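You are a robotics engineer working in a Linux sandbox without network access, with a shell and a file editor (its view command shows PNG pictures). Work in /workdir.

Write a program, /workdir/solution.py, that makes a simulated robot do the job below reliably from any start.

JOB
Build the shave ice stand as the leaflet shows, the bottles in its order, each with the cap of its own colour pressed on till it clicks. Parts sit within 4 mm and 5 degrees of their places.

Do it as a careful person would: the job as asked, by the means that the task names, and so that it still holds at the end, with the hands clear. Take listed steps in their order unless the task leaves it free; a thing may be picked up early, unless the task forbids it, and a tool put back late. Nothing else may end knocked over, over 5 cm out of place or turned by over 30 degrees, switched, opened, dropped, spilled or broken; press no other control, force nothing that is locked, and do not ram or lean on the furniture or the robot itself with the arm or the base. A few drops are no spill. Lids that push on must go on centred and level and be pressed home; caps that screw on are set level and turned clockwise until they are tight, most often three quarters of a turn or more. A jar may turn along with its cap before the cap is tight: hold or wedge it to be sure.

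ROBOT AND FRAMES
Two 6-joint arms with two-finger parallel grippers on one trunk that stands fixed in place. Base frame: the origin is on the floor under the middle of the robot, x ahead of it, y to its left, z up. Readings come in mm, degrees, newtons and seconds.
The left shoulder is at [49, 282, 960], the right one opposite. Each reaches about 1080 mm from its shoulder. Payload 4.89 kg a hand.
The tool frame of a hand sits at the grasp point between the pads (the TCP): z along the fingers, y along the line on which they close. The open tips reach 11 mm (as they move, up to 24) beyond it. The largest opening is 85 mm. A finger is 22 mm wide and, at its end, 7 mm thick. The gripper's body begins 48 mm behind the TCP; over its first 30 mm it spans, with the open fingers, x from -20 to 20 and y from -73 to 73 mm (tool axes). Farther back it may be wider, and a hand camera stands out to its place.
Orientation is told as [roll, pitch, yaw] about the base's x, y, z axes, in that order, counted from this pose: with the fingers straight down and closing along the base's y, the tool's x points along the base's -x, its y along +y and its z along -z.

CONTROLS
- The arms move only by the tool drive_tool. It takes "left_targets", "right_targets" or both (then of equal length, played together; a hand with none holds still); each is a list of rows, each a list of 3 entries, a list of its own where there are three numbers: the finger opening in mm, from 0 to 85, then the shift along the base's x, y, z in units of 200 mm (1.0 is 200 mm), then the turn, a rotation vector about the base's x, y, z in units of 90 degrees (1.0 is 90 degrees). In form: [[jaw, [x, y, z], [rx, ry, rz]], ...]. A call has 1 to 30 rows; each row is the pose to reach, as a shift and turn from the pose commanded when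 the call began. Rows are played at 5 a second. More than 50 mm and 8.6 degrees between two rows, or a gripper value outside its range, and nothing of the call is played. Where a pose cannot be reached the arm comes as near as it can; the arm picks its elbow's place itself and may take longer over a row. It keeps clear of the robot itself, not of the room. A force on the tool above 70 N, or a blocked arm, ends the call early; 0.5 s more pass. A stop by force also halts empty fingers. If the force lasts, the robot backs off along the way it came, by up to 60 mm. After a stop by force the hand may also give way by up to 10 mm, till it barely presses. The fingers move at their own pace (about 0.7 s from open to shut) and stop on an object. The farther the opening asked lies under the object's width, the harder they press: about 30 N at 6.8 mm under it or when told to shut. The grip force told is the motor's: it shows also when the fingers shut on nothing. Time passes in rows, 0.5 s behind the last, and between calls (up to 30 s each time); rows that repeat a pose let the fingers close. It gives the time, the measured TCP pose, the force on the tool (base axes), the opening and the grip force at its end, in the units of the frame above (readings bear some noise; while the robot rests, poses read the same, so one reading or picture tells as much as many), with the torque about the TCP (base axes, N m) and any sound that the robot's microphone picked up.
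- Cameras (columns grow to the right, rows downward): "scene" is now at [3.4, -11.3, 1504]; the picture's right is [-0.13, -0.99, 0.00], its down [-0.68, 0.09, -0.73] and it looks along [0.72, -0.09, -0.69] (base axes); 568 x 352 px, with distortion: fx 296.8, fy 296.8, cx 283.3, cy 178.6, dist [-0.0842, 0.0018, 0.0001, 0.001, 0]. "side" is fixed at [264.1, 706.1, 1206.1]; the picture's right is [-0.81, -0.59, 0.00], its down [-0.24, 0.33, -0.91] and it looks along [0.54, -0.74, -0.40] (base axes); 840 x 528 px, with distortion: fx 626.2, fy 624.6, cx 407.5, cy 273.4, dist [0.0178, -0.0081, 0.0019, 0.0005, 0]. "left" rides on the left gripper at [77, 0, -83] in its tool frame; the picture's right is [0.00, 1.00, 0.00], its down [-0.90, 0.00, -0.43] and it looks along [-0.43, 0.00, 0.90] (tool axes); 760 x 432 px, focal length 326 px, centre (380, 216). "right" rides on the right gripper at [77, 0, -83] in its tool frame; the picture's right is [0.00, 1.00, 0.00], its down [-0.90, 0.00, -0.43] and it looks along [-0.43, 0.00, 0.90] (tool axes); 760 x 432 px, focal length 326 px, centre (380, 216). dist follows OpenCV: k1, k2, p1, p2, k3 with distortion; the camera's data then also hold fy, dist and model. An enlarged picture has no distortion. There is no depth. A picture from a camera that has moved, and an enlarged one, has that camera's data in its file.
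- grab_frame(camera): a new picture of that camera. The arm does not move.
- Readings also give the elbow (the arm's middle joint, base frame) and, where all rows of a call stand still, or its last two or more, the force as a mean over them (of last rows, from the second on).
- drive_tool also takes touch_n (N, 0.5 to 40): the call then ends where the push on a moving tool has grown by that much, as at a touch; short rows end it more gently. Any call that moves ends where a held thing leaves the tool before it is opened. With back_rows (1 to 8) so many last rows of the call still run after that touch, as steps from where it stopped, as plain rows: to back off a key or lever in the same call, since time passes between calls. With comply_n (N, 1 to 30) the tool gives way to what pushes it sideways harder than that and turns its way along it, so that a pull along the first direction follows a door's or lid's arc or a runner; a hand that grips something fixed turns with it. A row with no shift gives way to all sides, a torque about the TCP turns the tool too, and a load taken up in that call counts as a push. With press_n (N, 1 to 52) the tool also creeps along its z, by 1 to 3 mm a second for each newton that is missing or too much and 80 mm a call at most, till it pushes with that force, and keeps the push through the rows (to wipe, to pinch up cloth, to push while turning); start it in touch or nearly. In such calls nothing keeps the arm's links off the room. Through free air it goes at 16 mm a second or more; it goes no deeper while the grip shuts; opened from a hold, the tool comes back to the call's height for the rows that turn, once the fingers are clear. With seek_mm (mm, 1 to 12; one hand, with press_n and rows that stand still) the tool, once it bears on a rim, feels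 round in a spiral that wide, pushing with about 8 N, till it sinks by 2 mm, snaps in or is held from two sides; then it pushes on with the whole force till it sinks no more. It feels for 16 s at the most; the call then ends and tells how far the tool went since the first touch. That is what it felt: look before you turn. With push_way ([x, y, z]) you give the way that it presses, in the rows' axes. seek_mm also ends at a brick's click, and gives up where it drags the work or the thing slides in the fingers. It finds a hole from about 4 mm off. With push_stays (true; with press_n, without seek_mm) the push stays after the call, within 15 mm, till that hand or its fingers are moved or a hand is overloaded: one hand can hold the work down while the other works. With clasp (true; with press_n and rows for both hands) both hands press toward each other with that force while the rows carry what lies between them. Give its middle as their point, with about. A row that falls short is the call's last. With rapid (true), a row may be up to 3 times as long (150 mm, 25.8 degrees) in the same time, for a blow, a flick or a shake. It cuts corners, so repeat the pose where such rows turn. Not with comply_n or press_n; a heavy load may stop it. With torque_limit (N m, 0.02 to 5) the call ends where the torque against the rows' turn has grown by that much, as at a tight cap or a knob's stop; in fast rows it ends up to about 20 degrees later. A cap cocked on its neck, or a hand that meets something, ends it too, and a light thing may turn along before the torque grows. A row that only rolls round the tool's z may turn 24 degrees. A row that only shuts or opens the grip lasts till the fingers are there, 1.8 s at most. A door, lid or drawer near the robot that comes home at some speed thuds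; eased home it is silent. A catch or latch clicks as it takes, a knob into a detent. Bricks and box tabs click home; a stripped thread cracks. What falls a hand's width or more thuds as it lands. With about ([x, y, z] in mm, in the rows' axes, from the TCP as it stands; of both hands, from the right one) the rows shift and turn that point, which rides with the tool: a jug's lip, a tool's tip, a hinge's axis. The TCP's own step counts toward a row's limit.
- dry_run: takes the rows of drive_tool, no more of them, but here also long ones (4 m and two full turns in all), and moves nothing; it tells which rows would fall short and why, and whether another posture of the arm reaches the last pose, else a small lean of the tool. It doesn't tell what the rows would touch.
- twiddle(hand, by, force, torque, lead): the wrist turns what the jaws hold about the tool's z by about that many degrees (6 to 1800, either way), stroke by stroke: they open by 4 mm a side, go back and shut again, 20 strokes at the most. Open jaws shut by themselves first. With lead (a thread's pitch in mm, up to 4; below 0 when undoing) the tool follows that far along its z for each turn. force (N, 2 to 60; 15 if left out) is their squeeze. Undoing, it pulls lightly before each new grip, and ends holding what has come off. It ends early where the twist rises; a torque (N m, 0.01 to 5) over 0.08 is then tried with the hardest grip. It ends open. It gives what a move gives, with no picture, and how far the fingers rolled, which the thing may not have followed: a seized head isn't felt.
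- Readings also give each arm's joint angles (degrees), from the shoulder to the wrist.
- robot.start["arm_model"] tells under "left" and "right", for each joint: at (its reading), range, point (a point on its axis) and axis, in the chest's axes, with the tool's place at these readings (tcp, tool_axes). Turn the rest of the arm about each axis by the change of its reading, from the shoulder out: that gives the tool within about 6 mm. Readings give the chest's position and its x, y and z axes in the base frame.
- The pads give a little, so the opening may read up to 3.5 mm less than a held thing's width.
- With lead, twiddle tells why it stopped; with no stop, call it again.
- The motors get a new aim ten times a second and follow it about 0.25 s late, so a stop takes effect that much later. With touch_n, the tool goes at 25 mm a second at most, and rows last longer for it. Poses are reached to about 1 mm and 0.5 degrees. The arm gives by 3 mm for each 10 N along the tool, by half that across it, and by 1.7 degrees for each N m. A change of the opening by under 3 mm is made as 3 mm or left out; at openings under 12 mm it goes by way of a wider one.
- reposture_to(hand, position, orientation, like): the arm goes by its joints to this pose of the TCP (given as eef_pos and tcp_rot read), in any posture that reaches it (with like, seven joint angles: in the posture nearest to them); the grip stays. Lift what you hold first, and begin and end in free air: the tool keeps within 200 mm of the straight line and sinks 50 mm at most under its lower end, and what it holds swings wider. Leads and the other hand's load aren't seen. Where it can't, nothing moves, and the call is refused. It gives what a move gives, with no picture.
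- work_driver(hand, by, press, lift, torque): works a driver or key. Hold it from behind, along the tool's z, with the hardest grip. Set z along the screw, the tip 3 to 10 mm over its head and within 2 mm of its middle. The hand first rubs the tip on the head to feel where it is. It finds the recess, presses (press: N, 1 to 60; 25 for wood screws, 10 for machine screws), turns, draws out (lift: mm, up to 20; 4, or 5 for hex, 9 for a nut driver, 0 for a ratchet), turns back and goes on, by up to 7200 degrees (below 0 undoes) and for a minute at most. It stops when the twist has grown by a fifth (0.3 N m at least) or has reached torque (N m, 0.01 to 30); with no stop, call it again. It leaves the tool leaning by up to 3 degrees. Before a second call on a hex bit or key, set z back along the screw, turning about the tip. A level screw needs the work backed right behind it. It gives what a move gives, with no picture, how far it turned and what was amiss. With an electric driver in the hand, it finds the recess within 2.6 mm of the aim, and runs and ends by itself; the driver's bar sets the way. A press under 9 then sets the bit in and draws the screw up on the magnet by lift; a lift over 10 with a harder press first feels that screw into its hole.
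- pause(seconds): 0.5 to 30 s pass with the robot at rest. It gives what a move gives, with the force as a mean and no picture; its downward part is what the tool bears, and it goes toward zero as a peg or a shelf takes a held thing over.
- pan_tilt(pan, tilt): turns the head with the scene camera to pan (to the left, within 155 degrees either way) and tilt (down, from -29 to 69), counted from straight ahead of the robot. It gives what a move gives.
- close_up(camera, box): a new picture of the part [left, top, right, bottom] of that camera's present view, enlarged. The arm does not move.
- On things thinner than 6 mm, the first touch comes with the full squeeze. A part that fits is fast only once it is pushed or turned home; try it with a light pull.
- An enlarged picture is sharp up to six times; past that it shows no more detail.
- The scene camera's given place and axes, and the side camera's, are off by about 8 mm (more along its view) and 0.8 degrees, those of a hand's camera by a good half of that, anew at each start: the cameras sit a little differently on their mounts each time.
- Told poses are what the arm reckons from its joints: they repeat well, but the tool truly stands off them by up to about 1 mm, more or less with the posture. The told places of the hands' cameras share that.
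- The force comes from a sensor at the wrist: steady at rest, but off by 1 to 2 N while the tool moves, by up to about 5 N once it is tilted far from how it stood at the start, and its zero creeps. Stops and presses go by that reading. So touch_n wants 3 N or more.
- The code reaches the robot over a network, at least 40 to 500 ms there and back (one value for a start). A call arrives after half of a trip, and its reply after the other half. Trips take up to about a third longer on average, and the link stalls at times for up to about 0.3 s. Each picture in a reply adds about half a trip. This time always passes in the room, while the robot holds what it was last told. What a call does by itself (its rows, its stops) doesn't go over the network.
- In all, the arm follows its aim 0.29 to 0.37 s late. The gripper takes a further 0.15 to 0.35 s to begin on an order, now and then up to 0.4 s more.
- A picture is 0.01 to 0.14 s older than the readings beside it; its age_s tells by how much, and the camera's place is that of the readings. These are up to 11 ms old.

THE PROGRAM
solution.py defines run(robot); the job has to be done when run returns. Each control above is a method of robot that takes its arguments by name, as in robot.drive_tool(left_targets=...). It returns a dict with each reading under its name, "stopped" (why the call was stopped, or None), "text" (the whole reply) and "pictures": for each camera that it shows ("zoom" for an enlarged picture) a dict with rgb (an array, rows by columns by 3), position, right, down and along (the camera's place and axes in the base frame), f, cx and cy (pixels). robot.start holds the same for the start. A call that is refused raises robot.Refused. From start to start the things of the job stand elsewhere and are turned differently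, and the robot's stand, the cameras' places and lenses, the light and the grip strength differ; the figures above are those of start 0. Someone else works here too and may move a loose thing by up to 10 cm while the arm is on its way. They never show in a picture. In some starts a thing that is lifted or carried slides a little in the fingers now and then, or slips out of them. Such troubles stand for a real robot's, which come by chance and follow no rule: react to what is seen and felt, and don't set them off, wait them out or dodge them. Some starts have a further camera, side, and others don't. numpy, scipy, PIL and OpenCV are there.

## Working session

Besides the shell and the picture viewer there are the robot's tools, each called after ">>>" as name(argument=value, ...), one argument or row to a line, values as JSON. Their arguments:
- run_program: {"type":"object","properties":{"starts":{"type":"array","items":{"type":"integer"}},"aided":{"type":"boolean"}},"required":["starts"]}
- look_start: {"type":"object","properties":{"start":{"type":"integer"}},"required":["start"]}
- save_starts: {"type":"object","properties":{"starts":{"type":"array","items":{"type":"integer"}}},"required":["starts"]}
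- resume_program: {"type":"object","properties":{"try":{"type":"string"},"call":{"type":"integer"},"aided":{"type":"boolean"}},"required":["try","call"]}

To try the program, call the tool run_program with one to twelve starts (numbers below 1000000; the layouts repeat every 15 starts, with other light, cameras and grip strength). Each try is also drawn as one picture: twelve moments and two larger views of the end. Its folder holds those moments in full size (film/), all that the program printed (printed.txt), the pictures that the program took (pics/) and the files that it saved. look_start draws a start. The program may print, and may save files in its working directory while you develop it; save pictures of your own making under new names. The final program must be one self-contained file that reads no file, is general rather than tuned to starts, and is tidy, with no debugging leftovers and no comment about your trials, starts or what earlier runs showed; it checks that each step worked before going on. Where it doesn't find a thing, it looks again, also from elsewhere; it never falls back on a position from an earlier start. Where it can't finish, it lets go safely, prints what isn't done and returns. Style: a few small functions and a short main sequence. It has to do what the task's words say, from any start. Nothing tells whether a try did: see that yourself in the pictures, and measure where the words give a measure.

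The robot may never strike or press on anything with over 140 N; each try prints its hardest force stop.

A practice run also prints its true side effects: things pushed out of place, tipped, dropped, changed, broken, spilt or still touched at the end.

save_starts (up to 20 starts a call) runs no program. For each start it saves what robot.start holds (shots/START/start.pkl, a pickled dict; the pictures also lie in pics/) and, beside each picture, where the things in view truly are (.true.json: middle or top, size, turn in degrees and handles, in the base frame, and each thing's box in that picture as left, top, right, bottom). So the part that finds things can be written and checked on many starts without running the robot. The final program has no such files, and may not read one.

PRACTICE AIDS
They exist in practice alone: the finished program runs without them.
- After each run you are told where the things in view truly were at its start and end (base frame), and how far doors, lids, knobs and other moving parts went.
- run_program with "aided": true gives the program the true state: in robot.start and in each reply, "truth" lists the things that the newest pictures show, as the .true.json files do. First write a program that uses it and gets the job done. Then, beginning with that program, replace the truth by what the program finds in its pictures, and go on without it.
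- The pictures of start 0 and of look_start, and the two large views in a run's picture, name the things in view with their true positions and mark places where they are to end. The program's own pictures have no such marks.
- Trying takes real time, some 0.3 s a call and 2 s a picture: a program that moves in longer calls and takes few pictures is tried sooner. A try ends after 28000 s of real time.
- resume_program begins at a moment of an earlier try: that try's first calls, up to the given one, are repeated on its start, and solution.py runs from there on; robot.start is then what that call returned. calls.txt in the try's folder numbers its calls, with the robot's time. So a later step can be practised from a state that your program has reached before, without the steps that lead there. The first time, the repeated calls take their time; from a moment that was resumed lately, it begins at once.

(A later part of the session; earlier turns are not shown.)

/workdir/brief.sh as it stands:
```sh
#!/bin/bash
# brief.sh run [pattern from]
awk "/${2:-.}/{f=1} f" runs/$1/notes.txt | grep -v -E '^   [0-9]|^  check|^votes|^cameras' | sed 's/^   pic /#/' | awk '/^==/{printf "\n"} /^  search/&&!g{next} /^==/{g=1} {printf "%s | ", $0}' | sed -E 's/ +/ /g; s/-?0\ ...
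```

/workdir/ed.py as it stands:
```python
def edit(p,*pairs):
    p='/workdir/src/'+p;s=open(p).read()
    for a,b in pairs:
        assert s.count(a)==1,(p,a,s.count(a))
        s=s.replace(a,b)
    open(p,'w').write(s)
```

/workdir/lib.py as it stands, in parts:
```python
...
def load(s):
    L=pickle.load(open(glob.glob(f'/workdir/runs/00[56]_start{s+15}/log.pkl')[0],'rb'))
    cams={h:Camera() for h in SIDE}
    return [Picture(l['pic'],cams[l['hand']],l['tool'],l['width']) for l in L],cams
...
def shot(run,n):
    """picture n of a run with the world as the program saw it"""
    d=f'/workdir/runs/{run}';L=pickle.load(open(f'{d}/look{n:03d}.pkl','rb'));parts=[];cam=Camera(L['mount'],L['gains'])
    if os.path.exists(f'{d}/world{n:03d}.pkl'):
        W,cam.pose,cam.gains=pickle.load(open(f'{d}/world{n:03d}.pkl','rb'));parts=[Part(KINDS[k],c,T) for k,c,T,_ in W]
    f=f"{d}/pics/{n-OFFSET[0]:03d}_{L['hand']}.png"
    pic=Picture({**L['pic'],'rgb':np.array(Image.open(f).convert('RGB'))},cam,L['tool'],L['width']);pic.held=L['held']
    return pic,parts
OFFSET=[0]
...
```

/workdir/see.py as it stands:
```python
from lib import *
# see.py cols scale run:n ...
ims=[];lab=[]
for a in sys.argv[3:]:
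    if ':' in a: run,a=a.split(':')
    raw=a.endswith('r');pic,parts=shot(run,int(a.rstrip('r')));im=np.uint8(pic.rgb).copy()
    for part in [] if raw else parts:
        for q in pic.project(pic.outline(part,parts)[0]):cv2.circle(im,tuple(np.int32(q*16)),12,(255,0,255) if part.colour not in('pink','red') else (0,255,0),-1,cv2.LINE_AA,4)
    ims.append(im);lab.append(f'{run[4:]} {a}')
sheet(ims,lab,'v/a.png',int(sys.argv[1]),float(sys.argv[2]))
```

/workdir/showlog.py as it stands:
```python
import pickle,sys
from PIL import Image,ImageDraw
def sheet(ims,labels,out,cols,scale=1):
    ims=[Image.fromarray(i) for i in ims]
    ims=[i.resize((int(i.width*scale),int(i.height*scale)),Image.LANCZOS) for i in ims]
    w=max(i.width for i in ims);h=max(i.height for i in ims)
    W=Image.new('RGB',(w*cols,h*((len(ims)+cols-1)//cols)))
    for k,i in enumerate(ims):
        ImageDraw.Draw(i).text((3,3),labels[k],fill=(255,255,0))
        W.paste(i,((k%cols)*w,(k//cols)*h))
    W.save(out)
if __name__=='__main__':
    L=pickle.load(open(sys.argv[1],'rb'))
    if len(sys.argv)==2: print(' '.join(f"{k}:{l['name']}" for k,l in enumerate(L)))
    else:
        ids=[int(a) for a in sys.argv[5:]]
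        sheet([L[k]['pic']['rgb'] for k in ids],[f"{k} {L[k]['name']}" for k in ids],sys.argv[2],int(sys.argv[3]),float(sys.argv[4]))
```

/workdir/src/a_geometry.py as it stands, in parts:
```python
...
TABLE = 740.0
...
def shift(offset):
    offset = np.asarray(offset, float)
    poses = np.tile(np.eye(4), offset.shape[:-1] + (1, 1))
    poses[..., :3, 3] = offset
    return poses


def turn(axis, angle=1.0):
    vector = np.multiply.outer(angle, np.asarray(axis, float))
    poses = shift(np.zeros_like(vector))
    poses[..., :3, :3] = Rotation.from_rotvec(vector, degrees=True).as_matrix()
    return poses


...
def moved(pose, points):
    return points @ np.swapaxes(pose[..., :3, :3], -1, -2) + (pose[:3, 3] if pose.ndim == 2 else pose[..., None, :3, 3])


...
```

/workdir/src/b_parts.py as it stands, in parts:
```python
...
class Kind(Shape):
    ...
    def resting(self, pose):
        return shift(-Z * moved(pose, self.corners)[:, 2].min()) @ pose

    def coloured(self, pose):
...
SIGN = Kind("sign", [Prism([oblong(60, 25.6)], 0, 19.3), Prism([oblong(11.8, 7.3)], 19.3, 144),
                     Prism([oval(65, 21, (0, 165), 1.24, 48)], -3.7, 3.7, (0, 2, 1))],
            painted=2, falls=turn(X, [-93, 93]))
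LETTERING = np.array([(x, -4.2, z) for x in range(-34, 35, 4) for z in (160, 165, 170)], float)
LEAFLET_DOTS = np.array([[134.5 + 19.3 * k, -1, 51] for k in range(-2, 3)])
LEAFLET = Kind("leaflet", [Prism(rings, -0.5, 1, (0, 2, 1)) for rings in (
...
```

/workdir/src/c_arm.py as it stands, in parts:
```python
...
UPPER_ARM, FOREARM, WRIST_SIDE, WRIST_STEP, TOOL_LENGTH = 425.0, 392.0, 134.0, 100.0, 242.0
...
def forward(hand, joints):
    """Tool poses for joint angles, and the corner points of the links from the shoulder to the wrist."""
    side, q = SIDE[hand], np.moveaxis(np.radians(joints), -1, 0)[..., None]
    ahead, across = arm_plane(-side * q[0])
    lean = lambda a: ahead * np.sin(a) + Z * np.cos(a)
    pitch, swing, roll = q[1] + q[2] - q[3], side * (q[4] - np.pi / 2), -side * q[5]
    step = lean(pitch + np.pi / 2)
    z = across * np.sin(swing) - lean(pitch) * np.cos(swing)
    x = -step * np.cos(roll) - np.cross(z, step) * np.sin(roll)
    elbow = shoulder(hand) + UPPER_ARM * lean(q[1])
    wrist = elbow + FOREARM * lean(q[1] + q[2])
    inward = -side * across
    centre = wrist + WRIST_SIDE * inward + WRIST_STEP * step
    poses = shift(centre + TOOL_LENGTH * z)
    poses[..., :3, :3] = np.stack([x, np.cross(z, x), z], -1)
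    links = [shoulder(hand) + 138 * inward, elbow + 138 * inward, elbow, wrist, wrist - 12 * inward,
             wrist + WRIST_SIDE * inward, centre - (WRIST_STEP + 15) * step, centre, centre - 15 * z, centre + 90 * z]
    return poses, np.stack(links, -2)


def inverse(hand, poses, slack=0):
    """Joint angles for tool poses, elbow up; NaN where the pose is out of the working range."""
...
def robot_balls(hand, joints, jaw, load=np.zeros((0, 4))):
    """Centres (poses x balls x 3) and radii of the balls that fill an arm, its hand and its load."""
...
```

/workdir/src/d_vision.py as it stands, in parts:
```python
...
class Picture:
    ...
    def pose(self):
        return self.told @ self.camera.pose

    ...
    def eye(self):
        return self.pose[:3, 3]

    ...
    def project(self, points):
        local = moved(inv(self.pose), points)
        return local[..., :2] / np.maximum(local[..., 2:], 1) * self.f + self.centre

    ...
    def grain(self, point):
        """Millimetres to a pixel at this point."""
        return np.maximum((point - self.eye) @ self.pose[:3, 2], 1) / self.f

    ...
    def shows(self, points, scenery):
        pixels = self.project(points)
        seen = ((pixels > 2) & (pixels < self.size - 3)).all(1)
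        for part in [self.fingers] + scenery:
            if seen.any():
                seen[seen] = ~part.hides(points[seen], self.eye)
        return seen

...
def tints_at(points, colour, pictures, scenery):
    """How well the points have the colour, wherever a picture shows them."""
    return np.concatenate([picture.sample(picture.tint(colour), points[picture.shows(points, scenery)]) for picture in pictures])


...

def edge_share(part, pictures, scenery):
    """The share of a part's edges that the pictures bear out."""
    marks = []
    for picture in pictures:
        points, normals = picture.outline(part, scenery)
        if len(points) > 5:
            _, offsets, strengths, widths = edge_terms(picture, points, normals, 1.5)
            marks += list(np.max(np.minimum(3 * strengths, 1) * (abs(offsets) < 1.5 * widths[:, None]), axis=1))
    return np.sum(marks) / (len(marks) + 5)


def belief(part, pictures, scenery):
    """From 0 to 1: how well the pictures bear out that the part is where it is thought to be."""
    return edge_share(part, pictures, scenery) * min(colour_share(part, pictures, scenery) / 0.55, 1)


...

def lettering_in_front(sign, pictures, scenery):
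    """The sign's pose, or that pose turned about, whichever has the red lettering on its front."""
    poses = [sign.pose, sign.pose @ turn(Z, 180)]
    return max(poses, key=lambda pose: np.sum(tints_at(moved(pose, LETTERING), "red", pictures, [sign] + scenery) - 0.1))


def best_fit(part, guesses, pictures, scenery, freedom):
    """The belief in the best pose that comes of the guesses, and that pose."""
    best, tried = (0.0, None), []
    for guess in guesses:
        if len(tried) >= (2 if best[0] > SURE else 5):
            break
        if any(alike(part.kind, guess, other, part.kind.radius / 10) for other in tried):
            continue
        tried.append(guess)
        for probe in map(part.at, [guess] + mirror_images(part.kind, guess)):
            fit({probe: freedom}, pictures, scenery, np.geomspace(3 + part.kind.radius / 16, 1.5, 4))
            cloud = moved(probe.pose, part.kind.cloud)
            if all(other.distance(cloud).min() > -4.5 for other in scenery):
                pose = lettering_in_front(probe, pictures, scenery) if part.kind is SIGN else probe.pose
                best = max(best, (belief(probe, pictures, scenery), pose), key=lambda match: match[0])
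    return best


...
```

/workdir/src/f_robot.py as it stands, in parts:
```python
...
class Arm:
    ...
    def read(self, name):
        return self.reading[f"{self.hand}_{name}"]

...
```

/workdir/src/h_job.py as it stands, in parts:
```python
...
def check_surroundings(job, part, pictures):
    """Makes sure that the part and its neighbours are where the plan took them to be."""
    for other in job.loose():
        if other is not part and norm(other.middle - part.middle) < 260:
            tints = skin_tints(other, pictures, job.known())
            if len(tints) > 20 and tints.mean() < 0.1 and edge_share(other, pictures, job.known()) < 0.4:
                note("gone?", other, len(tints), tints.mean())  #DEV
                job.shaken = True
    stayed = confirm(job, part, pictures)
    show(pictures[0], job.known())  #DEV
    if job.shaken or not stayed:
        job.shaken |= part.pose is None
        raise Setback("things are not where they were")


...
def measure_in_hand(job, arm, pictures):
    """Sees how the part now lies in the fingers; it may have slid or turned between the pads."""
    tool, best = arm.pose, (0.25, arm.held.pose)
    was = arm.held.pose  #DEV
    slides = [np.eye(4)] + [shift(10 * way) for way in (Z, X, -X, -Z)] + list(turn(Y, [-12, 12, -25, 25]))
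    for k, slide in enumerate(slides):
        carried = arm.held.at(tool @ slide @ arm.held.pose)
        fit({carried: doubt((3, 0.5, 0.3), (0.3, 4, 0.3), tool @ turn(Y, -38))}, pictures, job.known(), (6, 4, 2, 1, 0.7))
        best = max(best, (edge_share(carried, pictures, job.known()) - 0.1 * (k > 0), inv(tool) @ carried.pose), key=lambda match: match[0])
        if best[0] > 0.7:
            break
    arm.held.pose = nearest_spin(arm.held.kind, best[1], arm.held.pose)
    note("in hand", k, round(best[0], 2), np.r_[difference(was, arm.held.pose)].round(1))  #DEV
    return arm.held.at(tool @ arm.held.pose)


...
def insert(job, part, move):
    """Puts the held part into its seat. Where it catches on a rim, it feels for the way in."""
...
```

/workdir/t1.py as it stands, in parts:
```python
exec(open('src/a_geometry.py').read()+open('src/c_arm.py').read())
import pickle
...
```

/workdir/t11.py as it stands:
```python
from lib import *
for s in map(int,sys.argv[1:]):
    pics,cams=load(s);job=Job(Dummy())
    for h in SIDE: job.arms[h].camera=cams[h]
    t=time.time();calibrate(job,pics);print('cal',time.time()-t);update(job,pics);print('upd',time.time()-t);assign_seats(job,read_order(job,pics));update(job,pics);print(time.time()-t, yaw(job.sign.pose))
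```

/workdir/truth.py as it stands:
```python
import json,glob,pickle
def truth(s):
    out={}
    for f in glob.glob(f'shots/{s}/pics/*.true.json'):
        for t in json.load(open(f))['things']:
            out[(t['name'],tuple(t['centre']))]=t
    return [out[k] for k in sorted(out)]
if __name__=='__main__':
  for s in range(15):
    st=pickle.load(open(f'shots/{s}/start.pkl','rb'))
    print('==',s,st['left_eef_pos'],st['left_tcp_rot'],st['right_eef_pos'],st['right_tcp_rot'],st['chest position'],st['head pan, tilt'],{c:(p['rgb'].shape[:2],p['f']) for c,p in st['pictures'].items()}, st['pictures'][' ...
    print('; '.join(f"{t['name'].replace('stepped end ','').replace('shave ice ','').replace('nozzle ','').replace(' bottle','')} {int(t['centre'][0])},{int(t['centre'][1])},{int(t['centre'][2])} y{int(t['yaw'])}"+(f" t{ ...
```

View /workdir/start0/pics/000_scene.png

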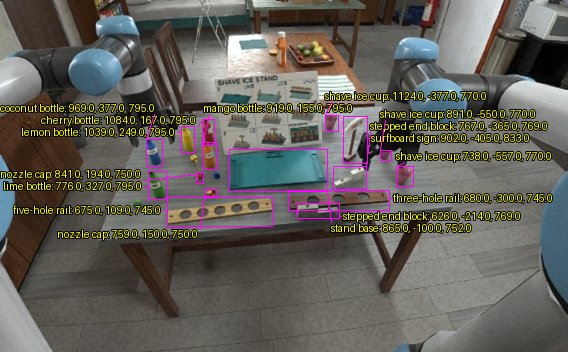

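```bash
cd /workdir && export OMP_NUM_THREADS=1 OPENBLAS_NUM_THREADS=1 && python - <<'E'
import re
s=open('lib.py').read()
s=s.replace('''    f=f"{d}/pics/{n-OFFSET[0]:03d}_{L['hand']}.png"
''','''    looks=sorted(int(x[-7:-4]) for x in glob.glob(f'{d}/look*.pkl'));fs=sorted((x for x in glob.glob(f'{d}/pics/*.png') if '/000_' not in x),key=lambda x:int(os.path.basename(x).split('_')[0]))
    f=fs[len(fs)-len(looks)+looks.index(n)]
''')
open('lib.py','w').write(s)
E
./brief.sh 008_start0 "== brown sign" 900 | tail -8; echo; ./brief.sh 008_start9 "== brown sign" 900 | tail -8
```

```text
== brown sign right 7.4 0.0 stop 0.0 0.0 | confirm 0.23 [0.1 0.3 0 0 0 0] | rival 0.65 | #338 | !! things are not where they were | 
== brown sign right 7.4 0.0 stop 0.0 0.0 | confirm 0.22 [0.4 -0.4 0 0 0 -0.2] | rival 0.34 | #340 | !! things are not where they were | search brown sign 0.73 (([901., -406., 833.]), ([-0., -0., 1.])) False | #343 | #345 | #347 | #349 | #351 | #355 | #357 | #359 | #361 | #363 | 
== brown sign right 7.4 0.0 stop 0.0 0.0 | confirm 0.31 [0.6 0.2 0 0 0 -0.1] | rival 0.55 | #366 | !! things are not where they were | search brown sign 0.71 (([901., -406., 833.]), ([-0., -0., 1.])) False | #369 | #371 | #373 | #375 | #377 | #381 | #383 | #385 | #387 | #389 | 
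== brown sign right 7.4 0.0 stop 0.0 0.0 | confirm 0.37 [-0.4 1.1 0 0 0 -0.1] | rival 0.76 | #392 | !! things are not where they were | 
== brown sign right 7.4 0.0 stop 0.0 0.0 | confirm 0.52 [0.4 -0.4 0 0 0 -0.1] | rival 0.0 | #394 | in hand 0 0.78 [5. -2.2 -0.2 0.1 3.1 -0.1] | #399 | short by [0.6 -0.5 1.8] | confirm 0.67 [6.5 3.4 0 0 0 0.1] | #404 | 
== pink cup right 57.5 0.5 seat 49.0 50.0 | confirm 0.61 [4. -0.9 0 -0.1 0 0] | #406 | in hand 0 0.78 [-3.7 -1.7 -1.6 0 -2.5 0] | host 0.82 37 [1.4 -2. 0 0 0 0.2] | #412 | short by [0.5 -0.4 -0.4] | after 0.79 [-0.6 -0.9 -1.6] [0.9 0.1 0] | #418 | 
== brown sign right 7.4 0.0 seat 40.0 40.0 | confirm 0.86 [-0.5 0 0 0 0 0.6] | #420 | in hand 0 0.94 [1.1 -1. 1.8 -0.9 -0.6 -0.6] | host 0.0 4 [0.6 1.9 0 0 0 0] | #426 | short by [-0.3 0.1 5.4] | felt [0.4 -1.4 -0.9] | in hand 0 0.81 [0.6 -0.4 0.7 -0.2 -0.3 -0.4] | host 0.0 3 [0 -0.3 0 0 0 0] | #430 | after 0.53 [0.7 0 -0.5] [-0.7 0.4 -0.4] | #433 | #436 | #438 | #440 | #442 | #444 | #448 | #450 | #452 | #454 | #456 | 


== pink cup right 57.5 0.0 stop 50.0 50.0 | confirm 0.75 [1.4 -0.7 0 0 0 0] | #327 | in hand 0 0.83 [-0.8 -1.1 -0.1 0.3 -1.5 -0.3] | #333 | short by [1. -0.2 0.1] | confirm 0.83 [0.4 -1.2 0 0 0 0] | #338 | 
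== pink cup left 57.5 0.0 seat 20.0 20.0 | confirm 0.79 [-2.6 -0.2 0 0 0 0] | #341 | in hand 0 0.79 [0.3 -0.4 2.4 -0.1 0.2 0] | host 0.53 19 [-0.7 0.1 0 0 0 0] | #346 | short by [0.1 -0.2 -1.6] | after 0.81 [0.6 -0.6 -0.7] [0 -0.6 0] | #352 | 
== brown sign right 7.4 0.0 seat 0.0 0.0 | confirm 0.32 [1.2 -0.7 0 0 0 -0.1] | rival 0.31 | #355 | !! things are not where they were | search brown sign 0.75 (([725., -412., 833.]), ([0., -0., 1.])) False | #358 | #360 | #362 | #364 | #366 | #370 | #372 | #374 | #376 | #378 | 
== brown sign right 7.4 0.0 seat 0.0 0.0 | confirm 0.56 [0.3 -1.4 0 0 0 0.6] | #381 | in hand 8 0.68 [7.3 -1.3 -10.8 -0.3 4.7 -0.1] | host 0.66 5 [-1.2 -0.3 0 0 0 -0.1] | #386 | short by [0 0.9 16.1] | felt [0.5 0.1 15.2] | in hand 0 0.79 [5. 0.2 1.9 0 1.4 0.1] | host 0.72 6 [0.2 -0.2 0 0 0 0] | #390 | in hand 0 0.88 [0 -0.4 0.7 0 -0.4 0] | host 0.83 6 [0 -0.1 0 0 0 0] | #392 | short by [-0.3 0.2 12.] | felt [1.4 0.6 11.4] | in hand 0 0.74 [-0.4 -0.8 -3.2 0.2 1.8 -0.2] | host 0.69 8 [0.1 0 0 0 0 0] | #396 | in hand 0 0.73 [-3. 0.2 -2.4 -0.1 -0.1 0.1] | host 0.67 9 [0.1 -0.3 0 0 0 0] | #398 | short by [-0.3 0.2 15.6] | felt [-1.6 3. 14.4] | in hand 8 0.68 [5.5 1.3 -1.3 -0.4 -1.6 0.2] | host 0.82 6 [0 0.3 0 0 0 0] | #402 | !! it doesn't go in | search brown sign 0.73 (([733., -410., 833.]), ([0., -0., 1.])) False | #411 | #413 | #415 | #417 | #419 | #423 | #425 | #427 | #429 | #431 | 
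== brown sign right 7.4 0.0 seat 0.0 0.0 | confirm 0.48 [0.5 -1.8 0 0 0 0.4] | rival 0.17 | #434 | in hand 8 0.7 [-37. -6.5 -5.6 1.2 -9.5 0.2] | host 0.38 6 [-1. -0.4 0 0 0 -0.2] | #439 | short by [-0.1 -0.4 12.] | felt [-0.8 -0.2 11.1] | in hand 0 0.77 [8.1 -0.3 0.5 0.1 5.4 -0.1] | host 0.61 8 [-0.1 0.3 0 0 0 -0.1] | #443 | in hand 8 0.65 [6.6 -0.3 -1. 0.2 4.9 -0.1] | host 0.67 8 [0 -0.1 0 0 0 0] | #445 | short by [0.2 0.5 13.9] | felt [-0.6 0.7 13.2] | in hand 8 0.69 [-0.7 0.6 0.3 -0.3 -0.6 0.3] | host 0.53 8 [0.2 -0.3 0 0 0 0.1] | #449 | in hand 8 0.62 [3.1 0.3 0.5 -0.1 1.5 0.2] | host 0.56 9 [0.4 -0.1 0 0 0 0] | #451 | short by [0.1 -0.4 12.8] | felt [-0.6 -1.5 12.] | in hand 8 0.63 [2.2 0.3 0.4 -0.2 1. 0.3] | host 0.64 7 [-0.1 0.1 0 0 0 0] | #455 | !! it doesn't go in | search brown sign 0.73 (([734., -411., 833.]), ([0., -0., 1.])) False | #465 | #467 | #469 | #471 | #473 | #477 | 
== brown sign right 7.4 0.0 seat 0.0 0.0 | confirm 0.69 [-0.5 -0.9 0 0 0 1.1] | #488 | in hand 5 0.73 [-36.2 -6.9 -6.1 1.3 -8.4 0] | host 0.43 7 [-1.3 -0.2 0 0 0 -0.2] | #493 | short by [0.6 0 13.2] | felt [-0.2 0 12.2] | in hand 0 0.77 [9. -0.1 -0.5 0.2 6.6 -0.2] | host 0.65 8 [-0.1 -0.2 0 0 0 -0.1] | #497 | in hand 8 0.63 [-34.2 -0.2 -9.8 0.1 -10 -0.2] | host 0.6 9 [0.2 0.1 0 0 0 0] | #499 | short by [-0.1 -0.7 17.3] | felt [-0.1 -1.3 16.] | in hand 8 0.66 [7.9 -0.2 1.7 0.2 4.4 0] | host 0.78 7 [0.3 0.1 0 0 0 0] | #503 | in hand 8 0.69 [3.6 0.6 -1.4 -0.4 -3.6 0.3] | host 0.66 8 [0 -0.1 0 0 0 0] | #505 | short by [0.2 -0.2 18.2] | felt [-0.7 0 17.3] | in hand 0 0.77 [5.6 0.4 1. 0 3.4 0.1] | host 0.76 8 [0.3 0.1 0 0 0 0] | #509 | !! it doesn't go in | search brown sign 0.76 (([742., -407., 833.]), ([0., -0., 1.])) False | #519 | #521 | #523 | #525 | #527 | #531 | #533 | #535 | #537 | #53
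== brown sign right 7.4 0.0 seat 0.0 0.0 | confirm 0.53 [0.3 -1.8 0 0 0 0.3] | rival 0.18 | #542 | in hand 8 0.66 [2. -0.8 -3. -0.2 3.4 0.1] | host 0.42 6 [-1.3 -0.3 0 0 0 -0.2] | #547 | short by [0.6 0.8 9.8] | felt [3.3 2.1 8.6] | in hand 8 0.65 [-0.1 -1.3 -11.2 0.2 0.7 0.1] | host 0.53 5 [0.2 -0.2 0 0 0 0] | #551 | in hand 8 0.68 [-62.2 0.3 -13. -0.1 -17.7 -0.2] | host 0.48 5 [0.4 0 0 0 0 0] | #553 | short by [0.7 -0.1 26.4] | felt [0 -0.6 24.4] | in hand 0 0.82 [3.3 -0.2 0.7 0 2.2 0.2] | host 0.75 7 [-0.2 0.4 0 0 0 0] | #557 | in hand 0 0.79 [5.1 0 0.7 -0.1 3.5 0] | host 0.81 8 [-0.1 -0.3 0 0 0 0] | #559 | short by [0.1 0 -2.9] | after 0.0 [-0.8 0.3 -0.5] [2.3 -0.9 1.1] | #565 | search brown sign 0.0 None False | #568 | #570 | #572 | #574 | #576 | #580 | #582 | #584 | #586 | #588 | search brown sign 0.0 None False | #568 | #570 | #572 | #574 | #576 | #580 | #582 | #584 | #586 | #588 
```

```bash
cd /workdir && export OMP_NUM_THREADS=1 OPENBLAS_NUM_THREADS=1 && python see.py 2 1 008_start9:381 386 008_start0:420 426 430 433
```

```text
(no output)
```

View /workdir/v/a.png

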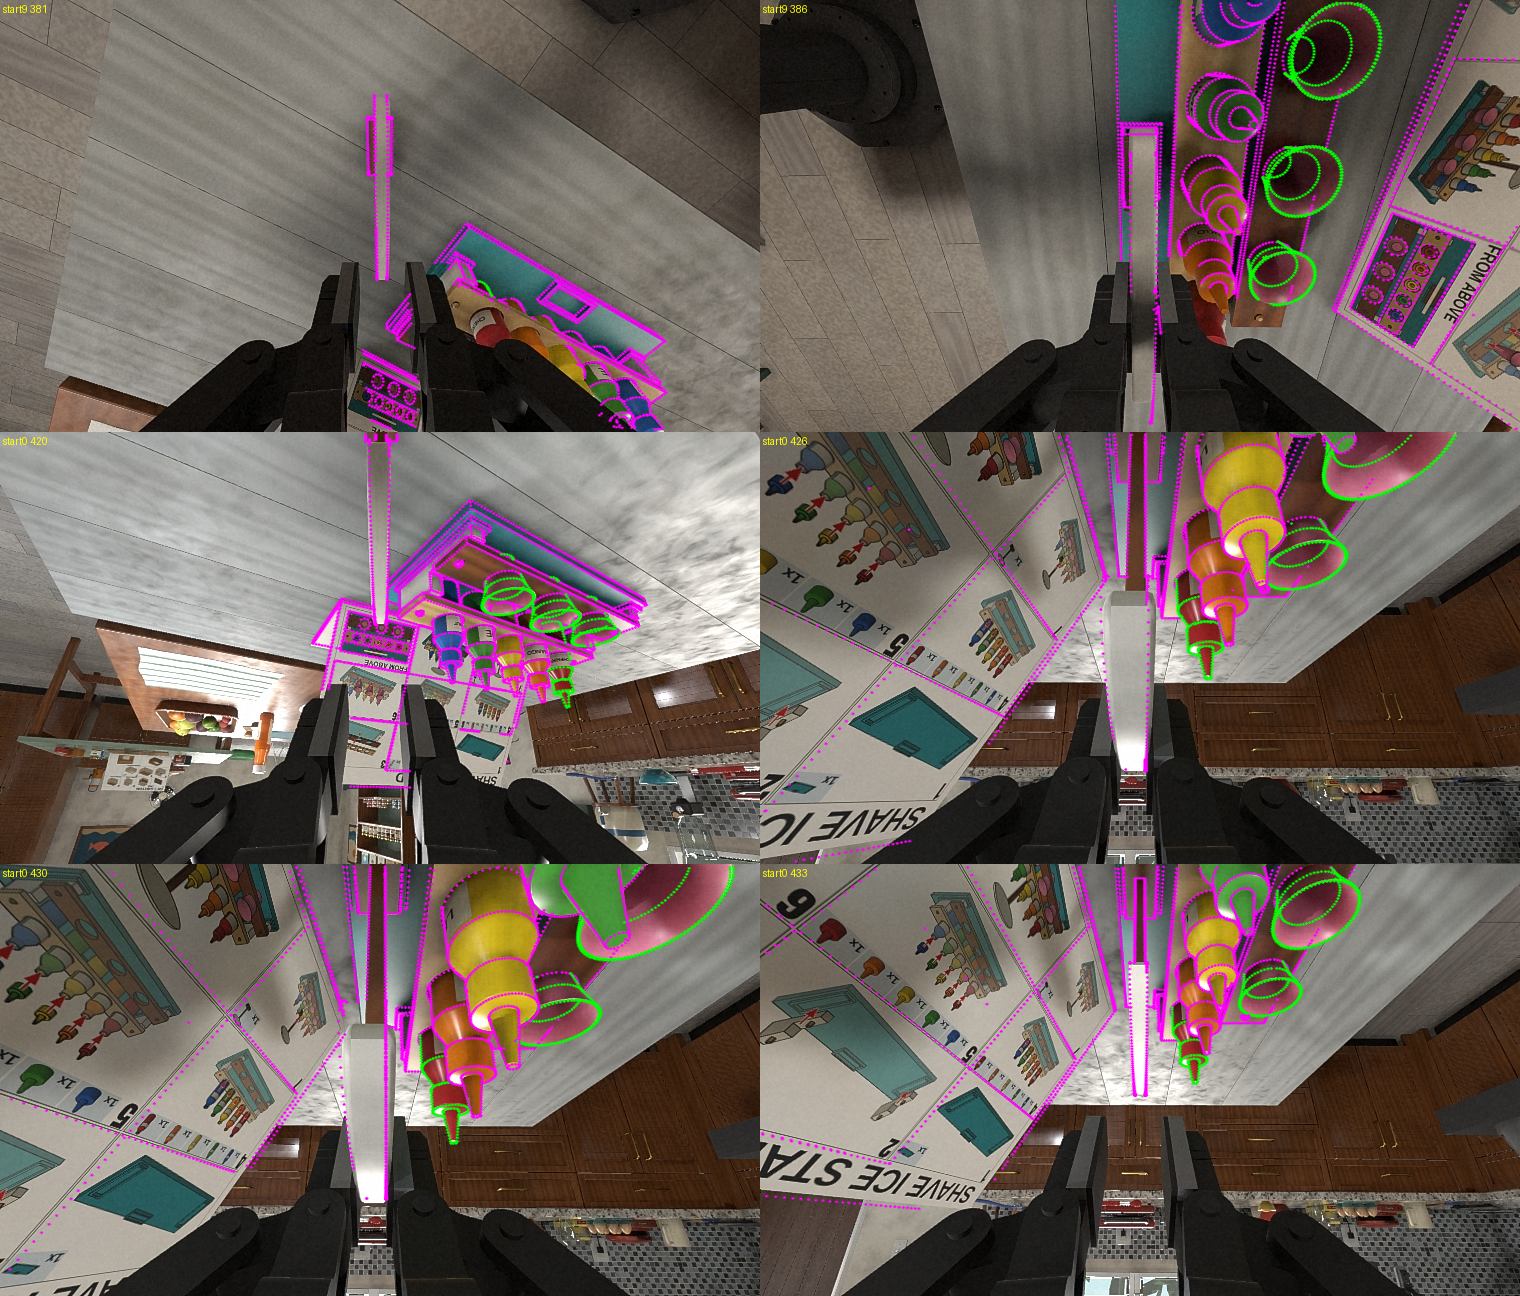

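```bash
cd /workdir && export OMP_NUM_THREADS=1 OPENBLAS_NUM_THREADS=1 && grep -n -B6 -A8 "blocked" runs/008_start0/notes.txt | cut -c1-260 | head -50; ls runs/008_start0/film; python see.py 2 0.8 008_start0:436r 448r >/dev/null
```

```text
327-host 0.39 24 [ 1.7 -0.8  0.   0.   0.   0.2]
328-   pic 211
329-   212 t=606/855 l [868.  -45.5 885.2] F[-4.3 -3.1  1.1] w26.0/18 g30   
330-   213 t=609/861 l [868.2 -46.4 869.9] F[-4.9 -2.3  2. ] w26.0/18 g29 [5]  
331-   214 t=611/865 l [868.5 -45.4 869.4] F[-4.5 -2.6  2.6] w26.0/18 g29 [5] stopped in row 3 (left hand): TOUCH 
332-short by [0.3 0.3 0.7]
333:   215 t=614/874 l [869.  -46.2 868.8] F[-6.7 -3.3  8.5] w25.6/18 g29 [30, [0, 0, -1]] stopped in row 13 (left hand): the arm was blocked (forearm on something outside) the left forearm leant on something, up to 81 N | hardest press of base, trunk or arm s
334:   216 t=616/878 l [870.5 -47.  873.1] F[-5.3 -2.5  0.7] w25.6/18 g29 [45, [0, 0, -1]] stopped in row 4 (left hand): the arm was blocked (forearm on something outside) the left forearm leant on something, up to 77 N | hardest press of base, trunk or arm so
335-   217 t=617/881 l [871.3 -47.  871.5] F[-5.4 -2.9  1.3] w37.6/38 g0   the left forearm leant on something, up to 36 N | hardest press of base, trunk or arm so far: 79 N | stops so far: 2
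336-   218 t=620/884 l [810.7 -47.3 942.7] F[-5.2 -3.   1.6] w37.6/38 g0   the left forearm leant on something, up to 7 N | hardest press of base, trunk or arm so far: 79 N | stops so far: 2
337-after 0.84 [ 0.2 -0.2  0.5] [-0.2 -2.5  0. ] 
338-   pic 219
339-== red cap left 26 0.0 seat 44.0 70.0
340-   220 t=625/889 l [805.9 207.5 854.4] F[-2.4 -2.2  1.7] w37.6/38 g0   hardest press of base, trunk or arm so far: 79 N | stops so far: 2
341-confirm 0.77 [-2.8  0.6 -0.   0.2 -0.1 -0.5]
342-   pic 221
00_0s.png
01_37s.png
02_113s.png
03_145s.png
04_219s.png
05_310s.png
06_433s.png
07_611s.png
08_855s.png
09_999s.png
10_1173s.png
11_1338s.png
```

View /workdir/v/a.png

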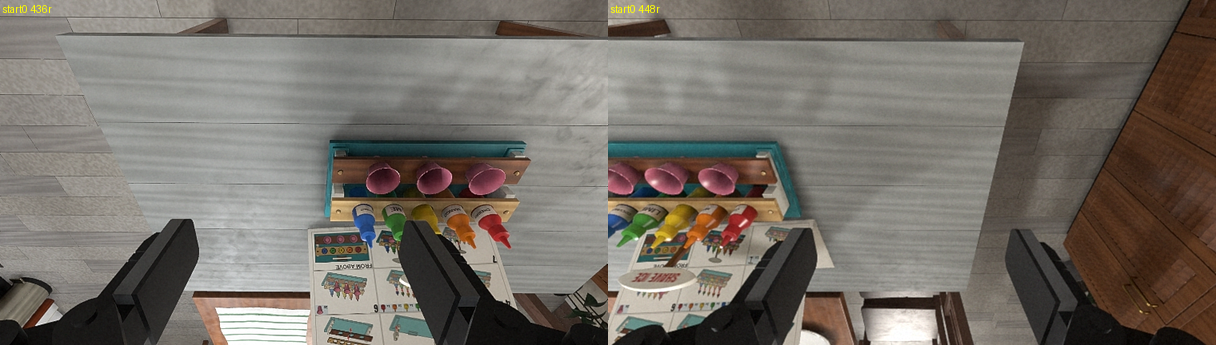

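```bash
cd /workdir && export OMP_NUM_THREADS=1 OPENBLAS_NUM_THREADS=1 && cat > /tmp/a.py <<'E'
import sys;sys.path.insert(0,'/workdir')
from lib import *
ims=[];lab=[]
for run,ns in (('008_start0',(4,6,8,10,12,16,18,20,22,24)),('008_start9',(4,6,8,10,12,16,18,20,22,24))):
  for n in ns:
    try: pic,parts=shot(run,n)
    except Exception as e: continue
    s=[p for p in parts if p.kind is SIGN]
    if not s: continue
    c=moved(s[0].pose,np.array([0,0,165.]));px=pic.project(c);e=moved(inv(s[0].pose),pic.eye)
    if pic.shows(c[None],[])[0]:
        z=100/(80/pic.grain(c));ims.append(cv2.warpAffine(np.uint8(pic.rgb),np.c_[np.eye(2)*z,100-px*z],(200,200),flags=cv2.INTER_CUBIC));lab.append(f'{run[-1]}:{n} y{e[1]:.0f}')
sheet(ims,lab,'/workdir/v/a.png',6,1)
L=pickle.load(open('/workdir/runs/008_start0/look211.pkl','rb'));T=L['tool'].copy();T[:3,3]=[869,-46.2,868.8]
q=inverse('left',T,5);print(q);c,r=robot_balls('left',q,26);print(np.c_[c,r,c[:,2]-r-TABLE][:35].round())
E
python /tmp/a.py
```

```text
[ 29.06  75.25  55.57 209.54 119.57   5.68]
[[  -7.  299.  960.   64.  156.]
 [  53.  266.  978.   64.  174.]
 [ 113.  233.  996.   64.  192.]
 [ 173.  200. 1014.   64.  210.]
 [ 232.  166. 1032.   64.  228.]
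 [ 292.  133. 1050.   64.  246.]
 [ 352.  100. 1068.   64.  264.]
 [ 352.  100. 1068.   70.  258.]
 [ 386.  160. 1068.   70.  258.]
 [ 419.  220. 1068.   70.  258.]
 [ 419.  220. 1068.   52.  276.]
 [ 443.  207. 1045.   52.  253.]
 [ 466.  194. 1022.   52.  230.]
 [ 490.  181.  998.   52.  206.]
 [ 514.  168.  975.   52.  183.]
 [ 537.  155.  952.   52.  160.]
 [ 561.  142.  928.   52.  136.]
 [ 584.  129.  905.   52.  113.]
 [ 608.  116.  882.   52.   90.]
 [ 631.  102.  859.   52.   67.]
 [ 655.   89.  835.   52.   43.]
 [ 679.   76.  812.   52.   20.]
 [ 684.   87.  812.   50.   22.]
 [ 667.   55.  812.   50.   22.]
 [ 649.   23.  812.   50.   22.]
 [ 631.   -9.  812.   50.   22.]
 [ 613.  -41.  812.   50.   22.]
 [ 611.  -39.  797.   50.    7.]
 [ 617.  -43.  835.   50.   45.]
 [ 624.  -47.  872.   50.   82.]
 [ 631.  -50.  910.   50.  120.]
 [ 616.  -51.  913.   49.  124.]
 [ 650.  -50.  907.   49.  118.]
 [ 685.  -49.  901.   49.  112.]
 [ 719.  -49.  895.   49.  106.]]
```

View /workdir/v/a.png

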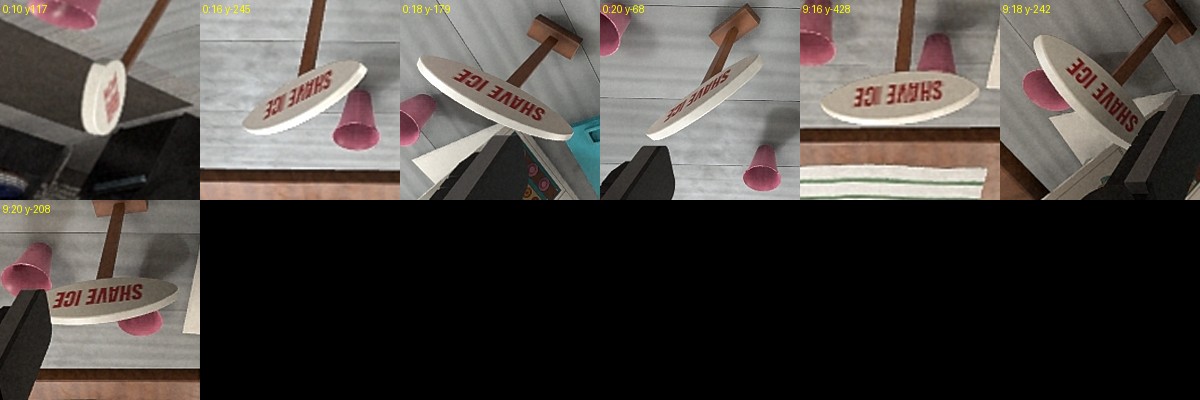

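View /workdir/runs/008_start0/film/07_611s.png

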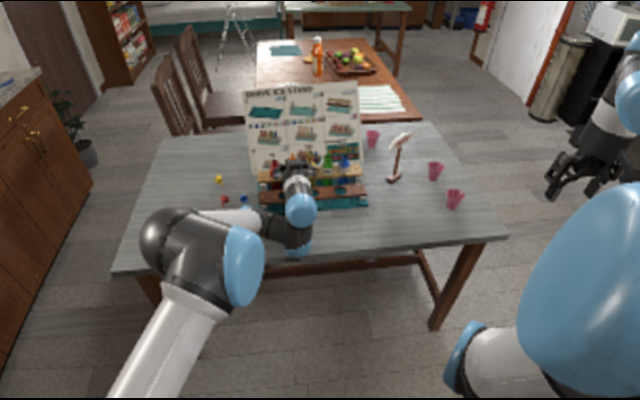

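```bash
cd /workdir && export OMP_NUM_THREADS=1 OPENBLAS_NUM_THREADS=1 && cat runs/00[78]*/notes.txt | grep -E '^   [0-9]' | sed -E 's/^.*g[0-9]+ (\[[^]]*\]*\]|\[\]| )?//; s/[0-9.]+/N/g; s/(left|right)/H/g' | sort | uniq -c | sort -rn | cut -c1-330 | head -24
python - <<'E'
from ed import edit
edit('b_parts.py',
("        return shift(-Z * moved(pose, self.corners)[:, 2].min()) @ pose\n",
 "        return pose if pose[2, 2] > 0.99 else shift(-Z * moved(pose, self.corners)[:, 2].min()) @ pose\n"),
("painted=2, falls=turn(X, [-93, 93]))\nLETTERING = np.array([(x, -4.2, z) for x in range(-34, 35, 4) for z in (160, 165, 170)], float)\n",
 "painted=2, spins=2, falls=turn(X, [93]))\n"))
edit('c_arm.py',
("elbow, wrist, wrist - 12 * inward,\n             wrist + WRIST_SIDE * inward, centre - (WRIST_STEP + 15) * step, centre, centre - 15 * z, centre + 90 * z]",
 "elbow, wrist, wrist - 30 * inward,\n             wrist + WRIST_SIDE * inward, centre - (WRIST_STEP + 35) * step, centre, centre - 30 * z, centre + 90 * z]"))
edit('d_vision.py',
('''def lettering_in_front(sign, pictures, scenery):
    """The sign's pose, or that pose turned about, whichever has the red lettering on its front."""
    poses = [sign.pose, sign.pose @ turn(Z, 180)]
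    return max(poses, key=lambda pose: np.sum(tints_at(moved(pose, LETTERING), "red", pictures, [sign] + scenery) - 0.1))


''',''),
('''                pose = lettering_in_front(probe, pictures, scenery) if part.kind is SIGN else probe.pose
                best = max(best, (belief(probe, pictures, scenery), pose), key=lambda match: match[0])''',
'''                best = max(best, (belief(probe, pictures, scenery), probe.pose), key=lambda match: match[0])'''),
('''def edge_share(part, pictures, scenery):
    """The share of a part's edges that the pictures bear out."""
    marks = []
    for picture in pictures:
''','''def edge_share(parts, pictures, scenery):
    """The share of the parts' edges that the pictures bear out."""
    marks = []
    for part, picture in itertools.product(parts, pictures):
'''),
("return edge_share(part, pictures, scenery) *","return edge_share([part], pictures, scenery) *"))
edit('h_job.py',("edge_share(other, pictures","edge_share([other], pictures"),("edge_share(carried, pictures","edge_share([carried], pictures"))
E
for s in 0 4; do python t11.py $s | grep -v "^  search" | cut -c1-150 | head -32; done
```

```text
    838  
    360  {"H joints allow a turn about the tool's z of": [N, -N]}
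    140   
    136  hardest press of base, trunk or arm so far: N N | stops so far: N
     82 {'touch_n': N}  {"H joints allow a turn about the tool's z of": [N, -N]}
     66  stopped in row N (H hand): TOUCH 
     21 {'touch_n': N} stopped in row N (H hand): the force on the tool changed by as much as was asked; the commanded pose now lies on the row's line, as far along as the tool got {"H joints allow a turn about the tool's z of": [N, -N]}
     17   hardest press of base, trunk or arm so far: N N | stops so far: N
     15   heard: snap
      8 {'press_n': N, 'push_way': [N, N, -N]}  {"H joints allow a turn about the tool's z of": [N, -N], 'heard': 'snap'}
      7  stopped in row N (H hand): TOUCH hardest press of base, trunk or arm so far: N N | stops so far: N
      5 , N]  the H tool went since the first touch: [-N, N, -N]
      3 , N] stopped in row N (H hand): it sank and bears again, or is held from two sides the H tool went since the first touch: [-N, N, -N]
      3 , N]  the H tool went since the first touch: [N, N, -N]
      3 , N]  the H tool went since the first touch: [N, -N, -N]
      2 {'press_n': N, 'push_way': [N, N, -N]}  {"H joints allow a turn about the tool's z of": [N, -N]}
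      2 stopped in row N (H hand): the held thing H the tool; the commanded pose is now the measured one {"H joints allow a turn about the tool's z of": [N, -N]}
      2 , N] stopped in row N (H hand): it sank and bears again, or is held from two sides the H tool went since the first touch: [N, N, -N]
      2 , N]  the H tool went since the first touch: [-N, -N, -N]
      2  the H forearm leant on something, up to N N | hardest press of base, trunk or arm so far: N N | stops so far: N
      2  stopped in row N (H hand): the arm was blocked (forearm on something outside) the H forearm leant on something, up to N N | hardest press of base, trunk or arm so far: N N | stops so far: N
      2   heard: snap | hardest press of base, trunk or arm so far: N N | stops so far: N
      1 stopped in row N (H hand): the held thing H the tool 
      1 , N] stopped in row N (H hand): it sank and bears again, or is held from two sides the H tool went since the first touch: [N, -N, -N] | hardest press of base, trunk or arm so far: N N | stops so far: N
cameras [array([-1.87,  5.2 ,  9.02,  0.12, -0.59,  0.14]), array([ 3.02, -3.08,  2.35,  0.33, -0.16, -0.12])]
cal 15.951289176940918
upd 43.82042384147644
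votes [[52, 1, 0, 0, 0], [0, 55, 0, 0, 0], [0, 0, 55, 0, 0], [0, 0, 0, 41, 0], [0, 0, 0, 0, 29]]
  check teal base 0.87 [ 0.1 -0.   0. ] [ 0.  0. -0.] False
  check tan five-hole rail 0.88 [ 0.  0. -0.] [0. 0. 0.] False
  check brown three-hole rail 0.94 [ 0. -0. -0.] [-0.  0.  0.] False
  check brown sign 0.91 [ 0.  0. -0.] [ 0. -0.  0.] False
  check red bottle 0.83 [0. 0. 0.] [ 0. -0.  0.] False
  check orange bottle 0.86 [-0. -0.  0.] [0. 0. 0.] False
  check yellow bottle 0.86 [-0. -0.  0.] [ 0.  0. -0.] False
  check green bottle 0.81 [-0. -0.  0.] [ 0.  0. -0.] False
  check blue bottle 0.84 [0. 0. 0.] [ 0. -0. -0.] False
  check pink cup 0.82 [-0.  0. -0.] [0. 0. 0.] False
  check pink cup 0.82 [0. 0. 0.] [-0.  0. -0.] False
  check pink cup 0.8 [-0.  0. -0.] [ 0.  0. -0.] False
  check white end block 0.9 [-0.  0. -0.] [-0. -0.  0.] False
  check white end block 0.88 [ 0.  0. -0.] [ 0. -0.  0.] False
  check red cap 0.86 [-0. -0. -0.] [-0.  0.  0.] False
  check orange cap 0.8 [ 0. -0. -0.] [ 0. -0. -0.] False
  check yellow cap 0.81 [ 0. -0.  0.] [-0.  0. -0.] False
  check green cap 0.81 [-0. -0. -0.] [ 0. -0. -0.] False
  check blue cap 0.73 [ 0.  0. -0.] [0. 0. 0.] False
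48.75461006164551 -53.059904413080496
cameras [array([ 4.64, -1.28,  2.78,  0.21,  0.38, -0.6 ]), array([-1.84, -3.62, -5.9 , -0.27,  0.36,  0.25])]
cal 13.046162366867065
upd 45.36088252067566
votes [[47, 0, 0, 0, 0], [0, 45, 0, 0, 0], [0, 0, 54, 0, 0], [0, 0, 0, 51, 0], [0, 0, 0, 0, 44]]
  check teal base 0.86 [0.1 0.  0. ] [-0.  0.  0.] False
  check tan five-hole rail 0.91 [ 0.  0. -0.] [ 0.  0. -0.] False
  check brown three-hole rail 0.94 [ 0. -0. -0.] [-0.  0. -0.] False
  check brown sign 0.92 [-0.  0. -0.] [-0. -0.  0.] False
  check red bottle 0.85 [-0.  0.  0.] [ 0. -0.  0.] False
  check orange bottle 0.8 [-0.  0.  0.] [ 0. -0. -0.] False
  check yellow bottle 0.83 [ 0. -0.  0.] [ 0. -0.  0.] False
  check green bottle 0.73 [-0. -0. -0.] [-0. -0. -0.] False
  check blue bottle 0.82 [ 0.  0. -0.] [-0. -0.  0.] False
  check pink cup 0.86 [-0.  0.  0.] [ 0. -0.  0.] False
  check pink cup 0.84 [ 0. -0. -0.] [-0.  0.  0.] False
  check pink cup 0.79 [-0.  0.  0.] [ 0. -0. -0.] False
  check white end block 0.92 [-0.  0.  0.] [ 0. -0.  0.] False
  check white end block 0.91 [-0.  0. -0.] [0. 0. 0.] False
  check red cap 0.74 [ 0. -0. -0.] [-0.  -0.  -0.1] False
  check orange cap 0.76 [-0.  0. -0.] [-0.  0. -0.] False
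  check yellow cap 0.66 [ 0. -0.  0.] [-0.  0.  0.] False
  check green cap 0.84 [ 0.  0. -0.] [-0. -0.  0.] False
  check blue cap 0.79 [ 0.  0. -0.] [ 0. -0. -0.] False
49.8281455039978 -92.40125696865022
```

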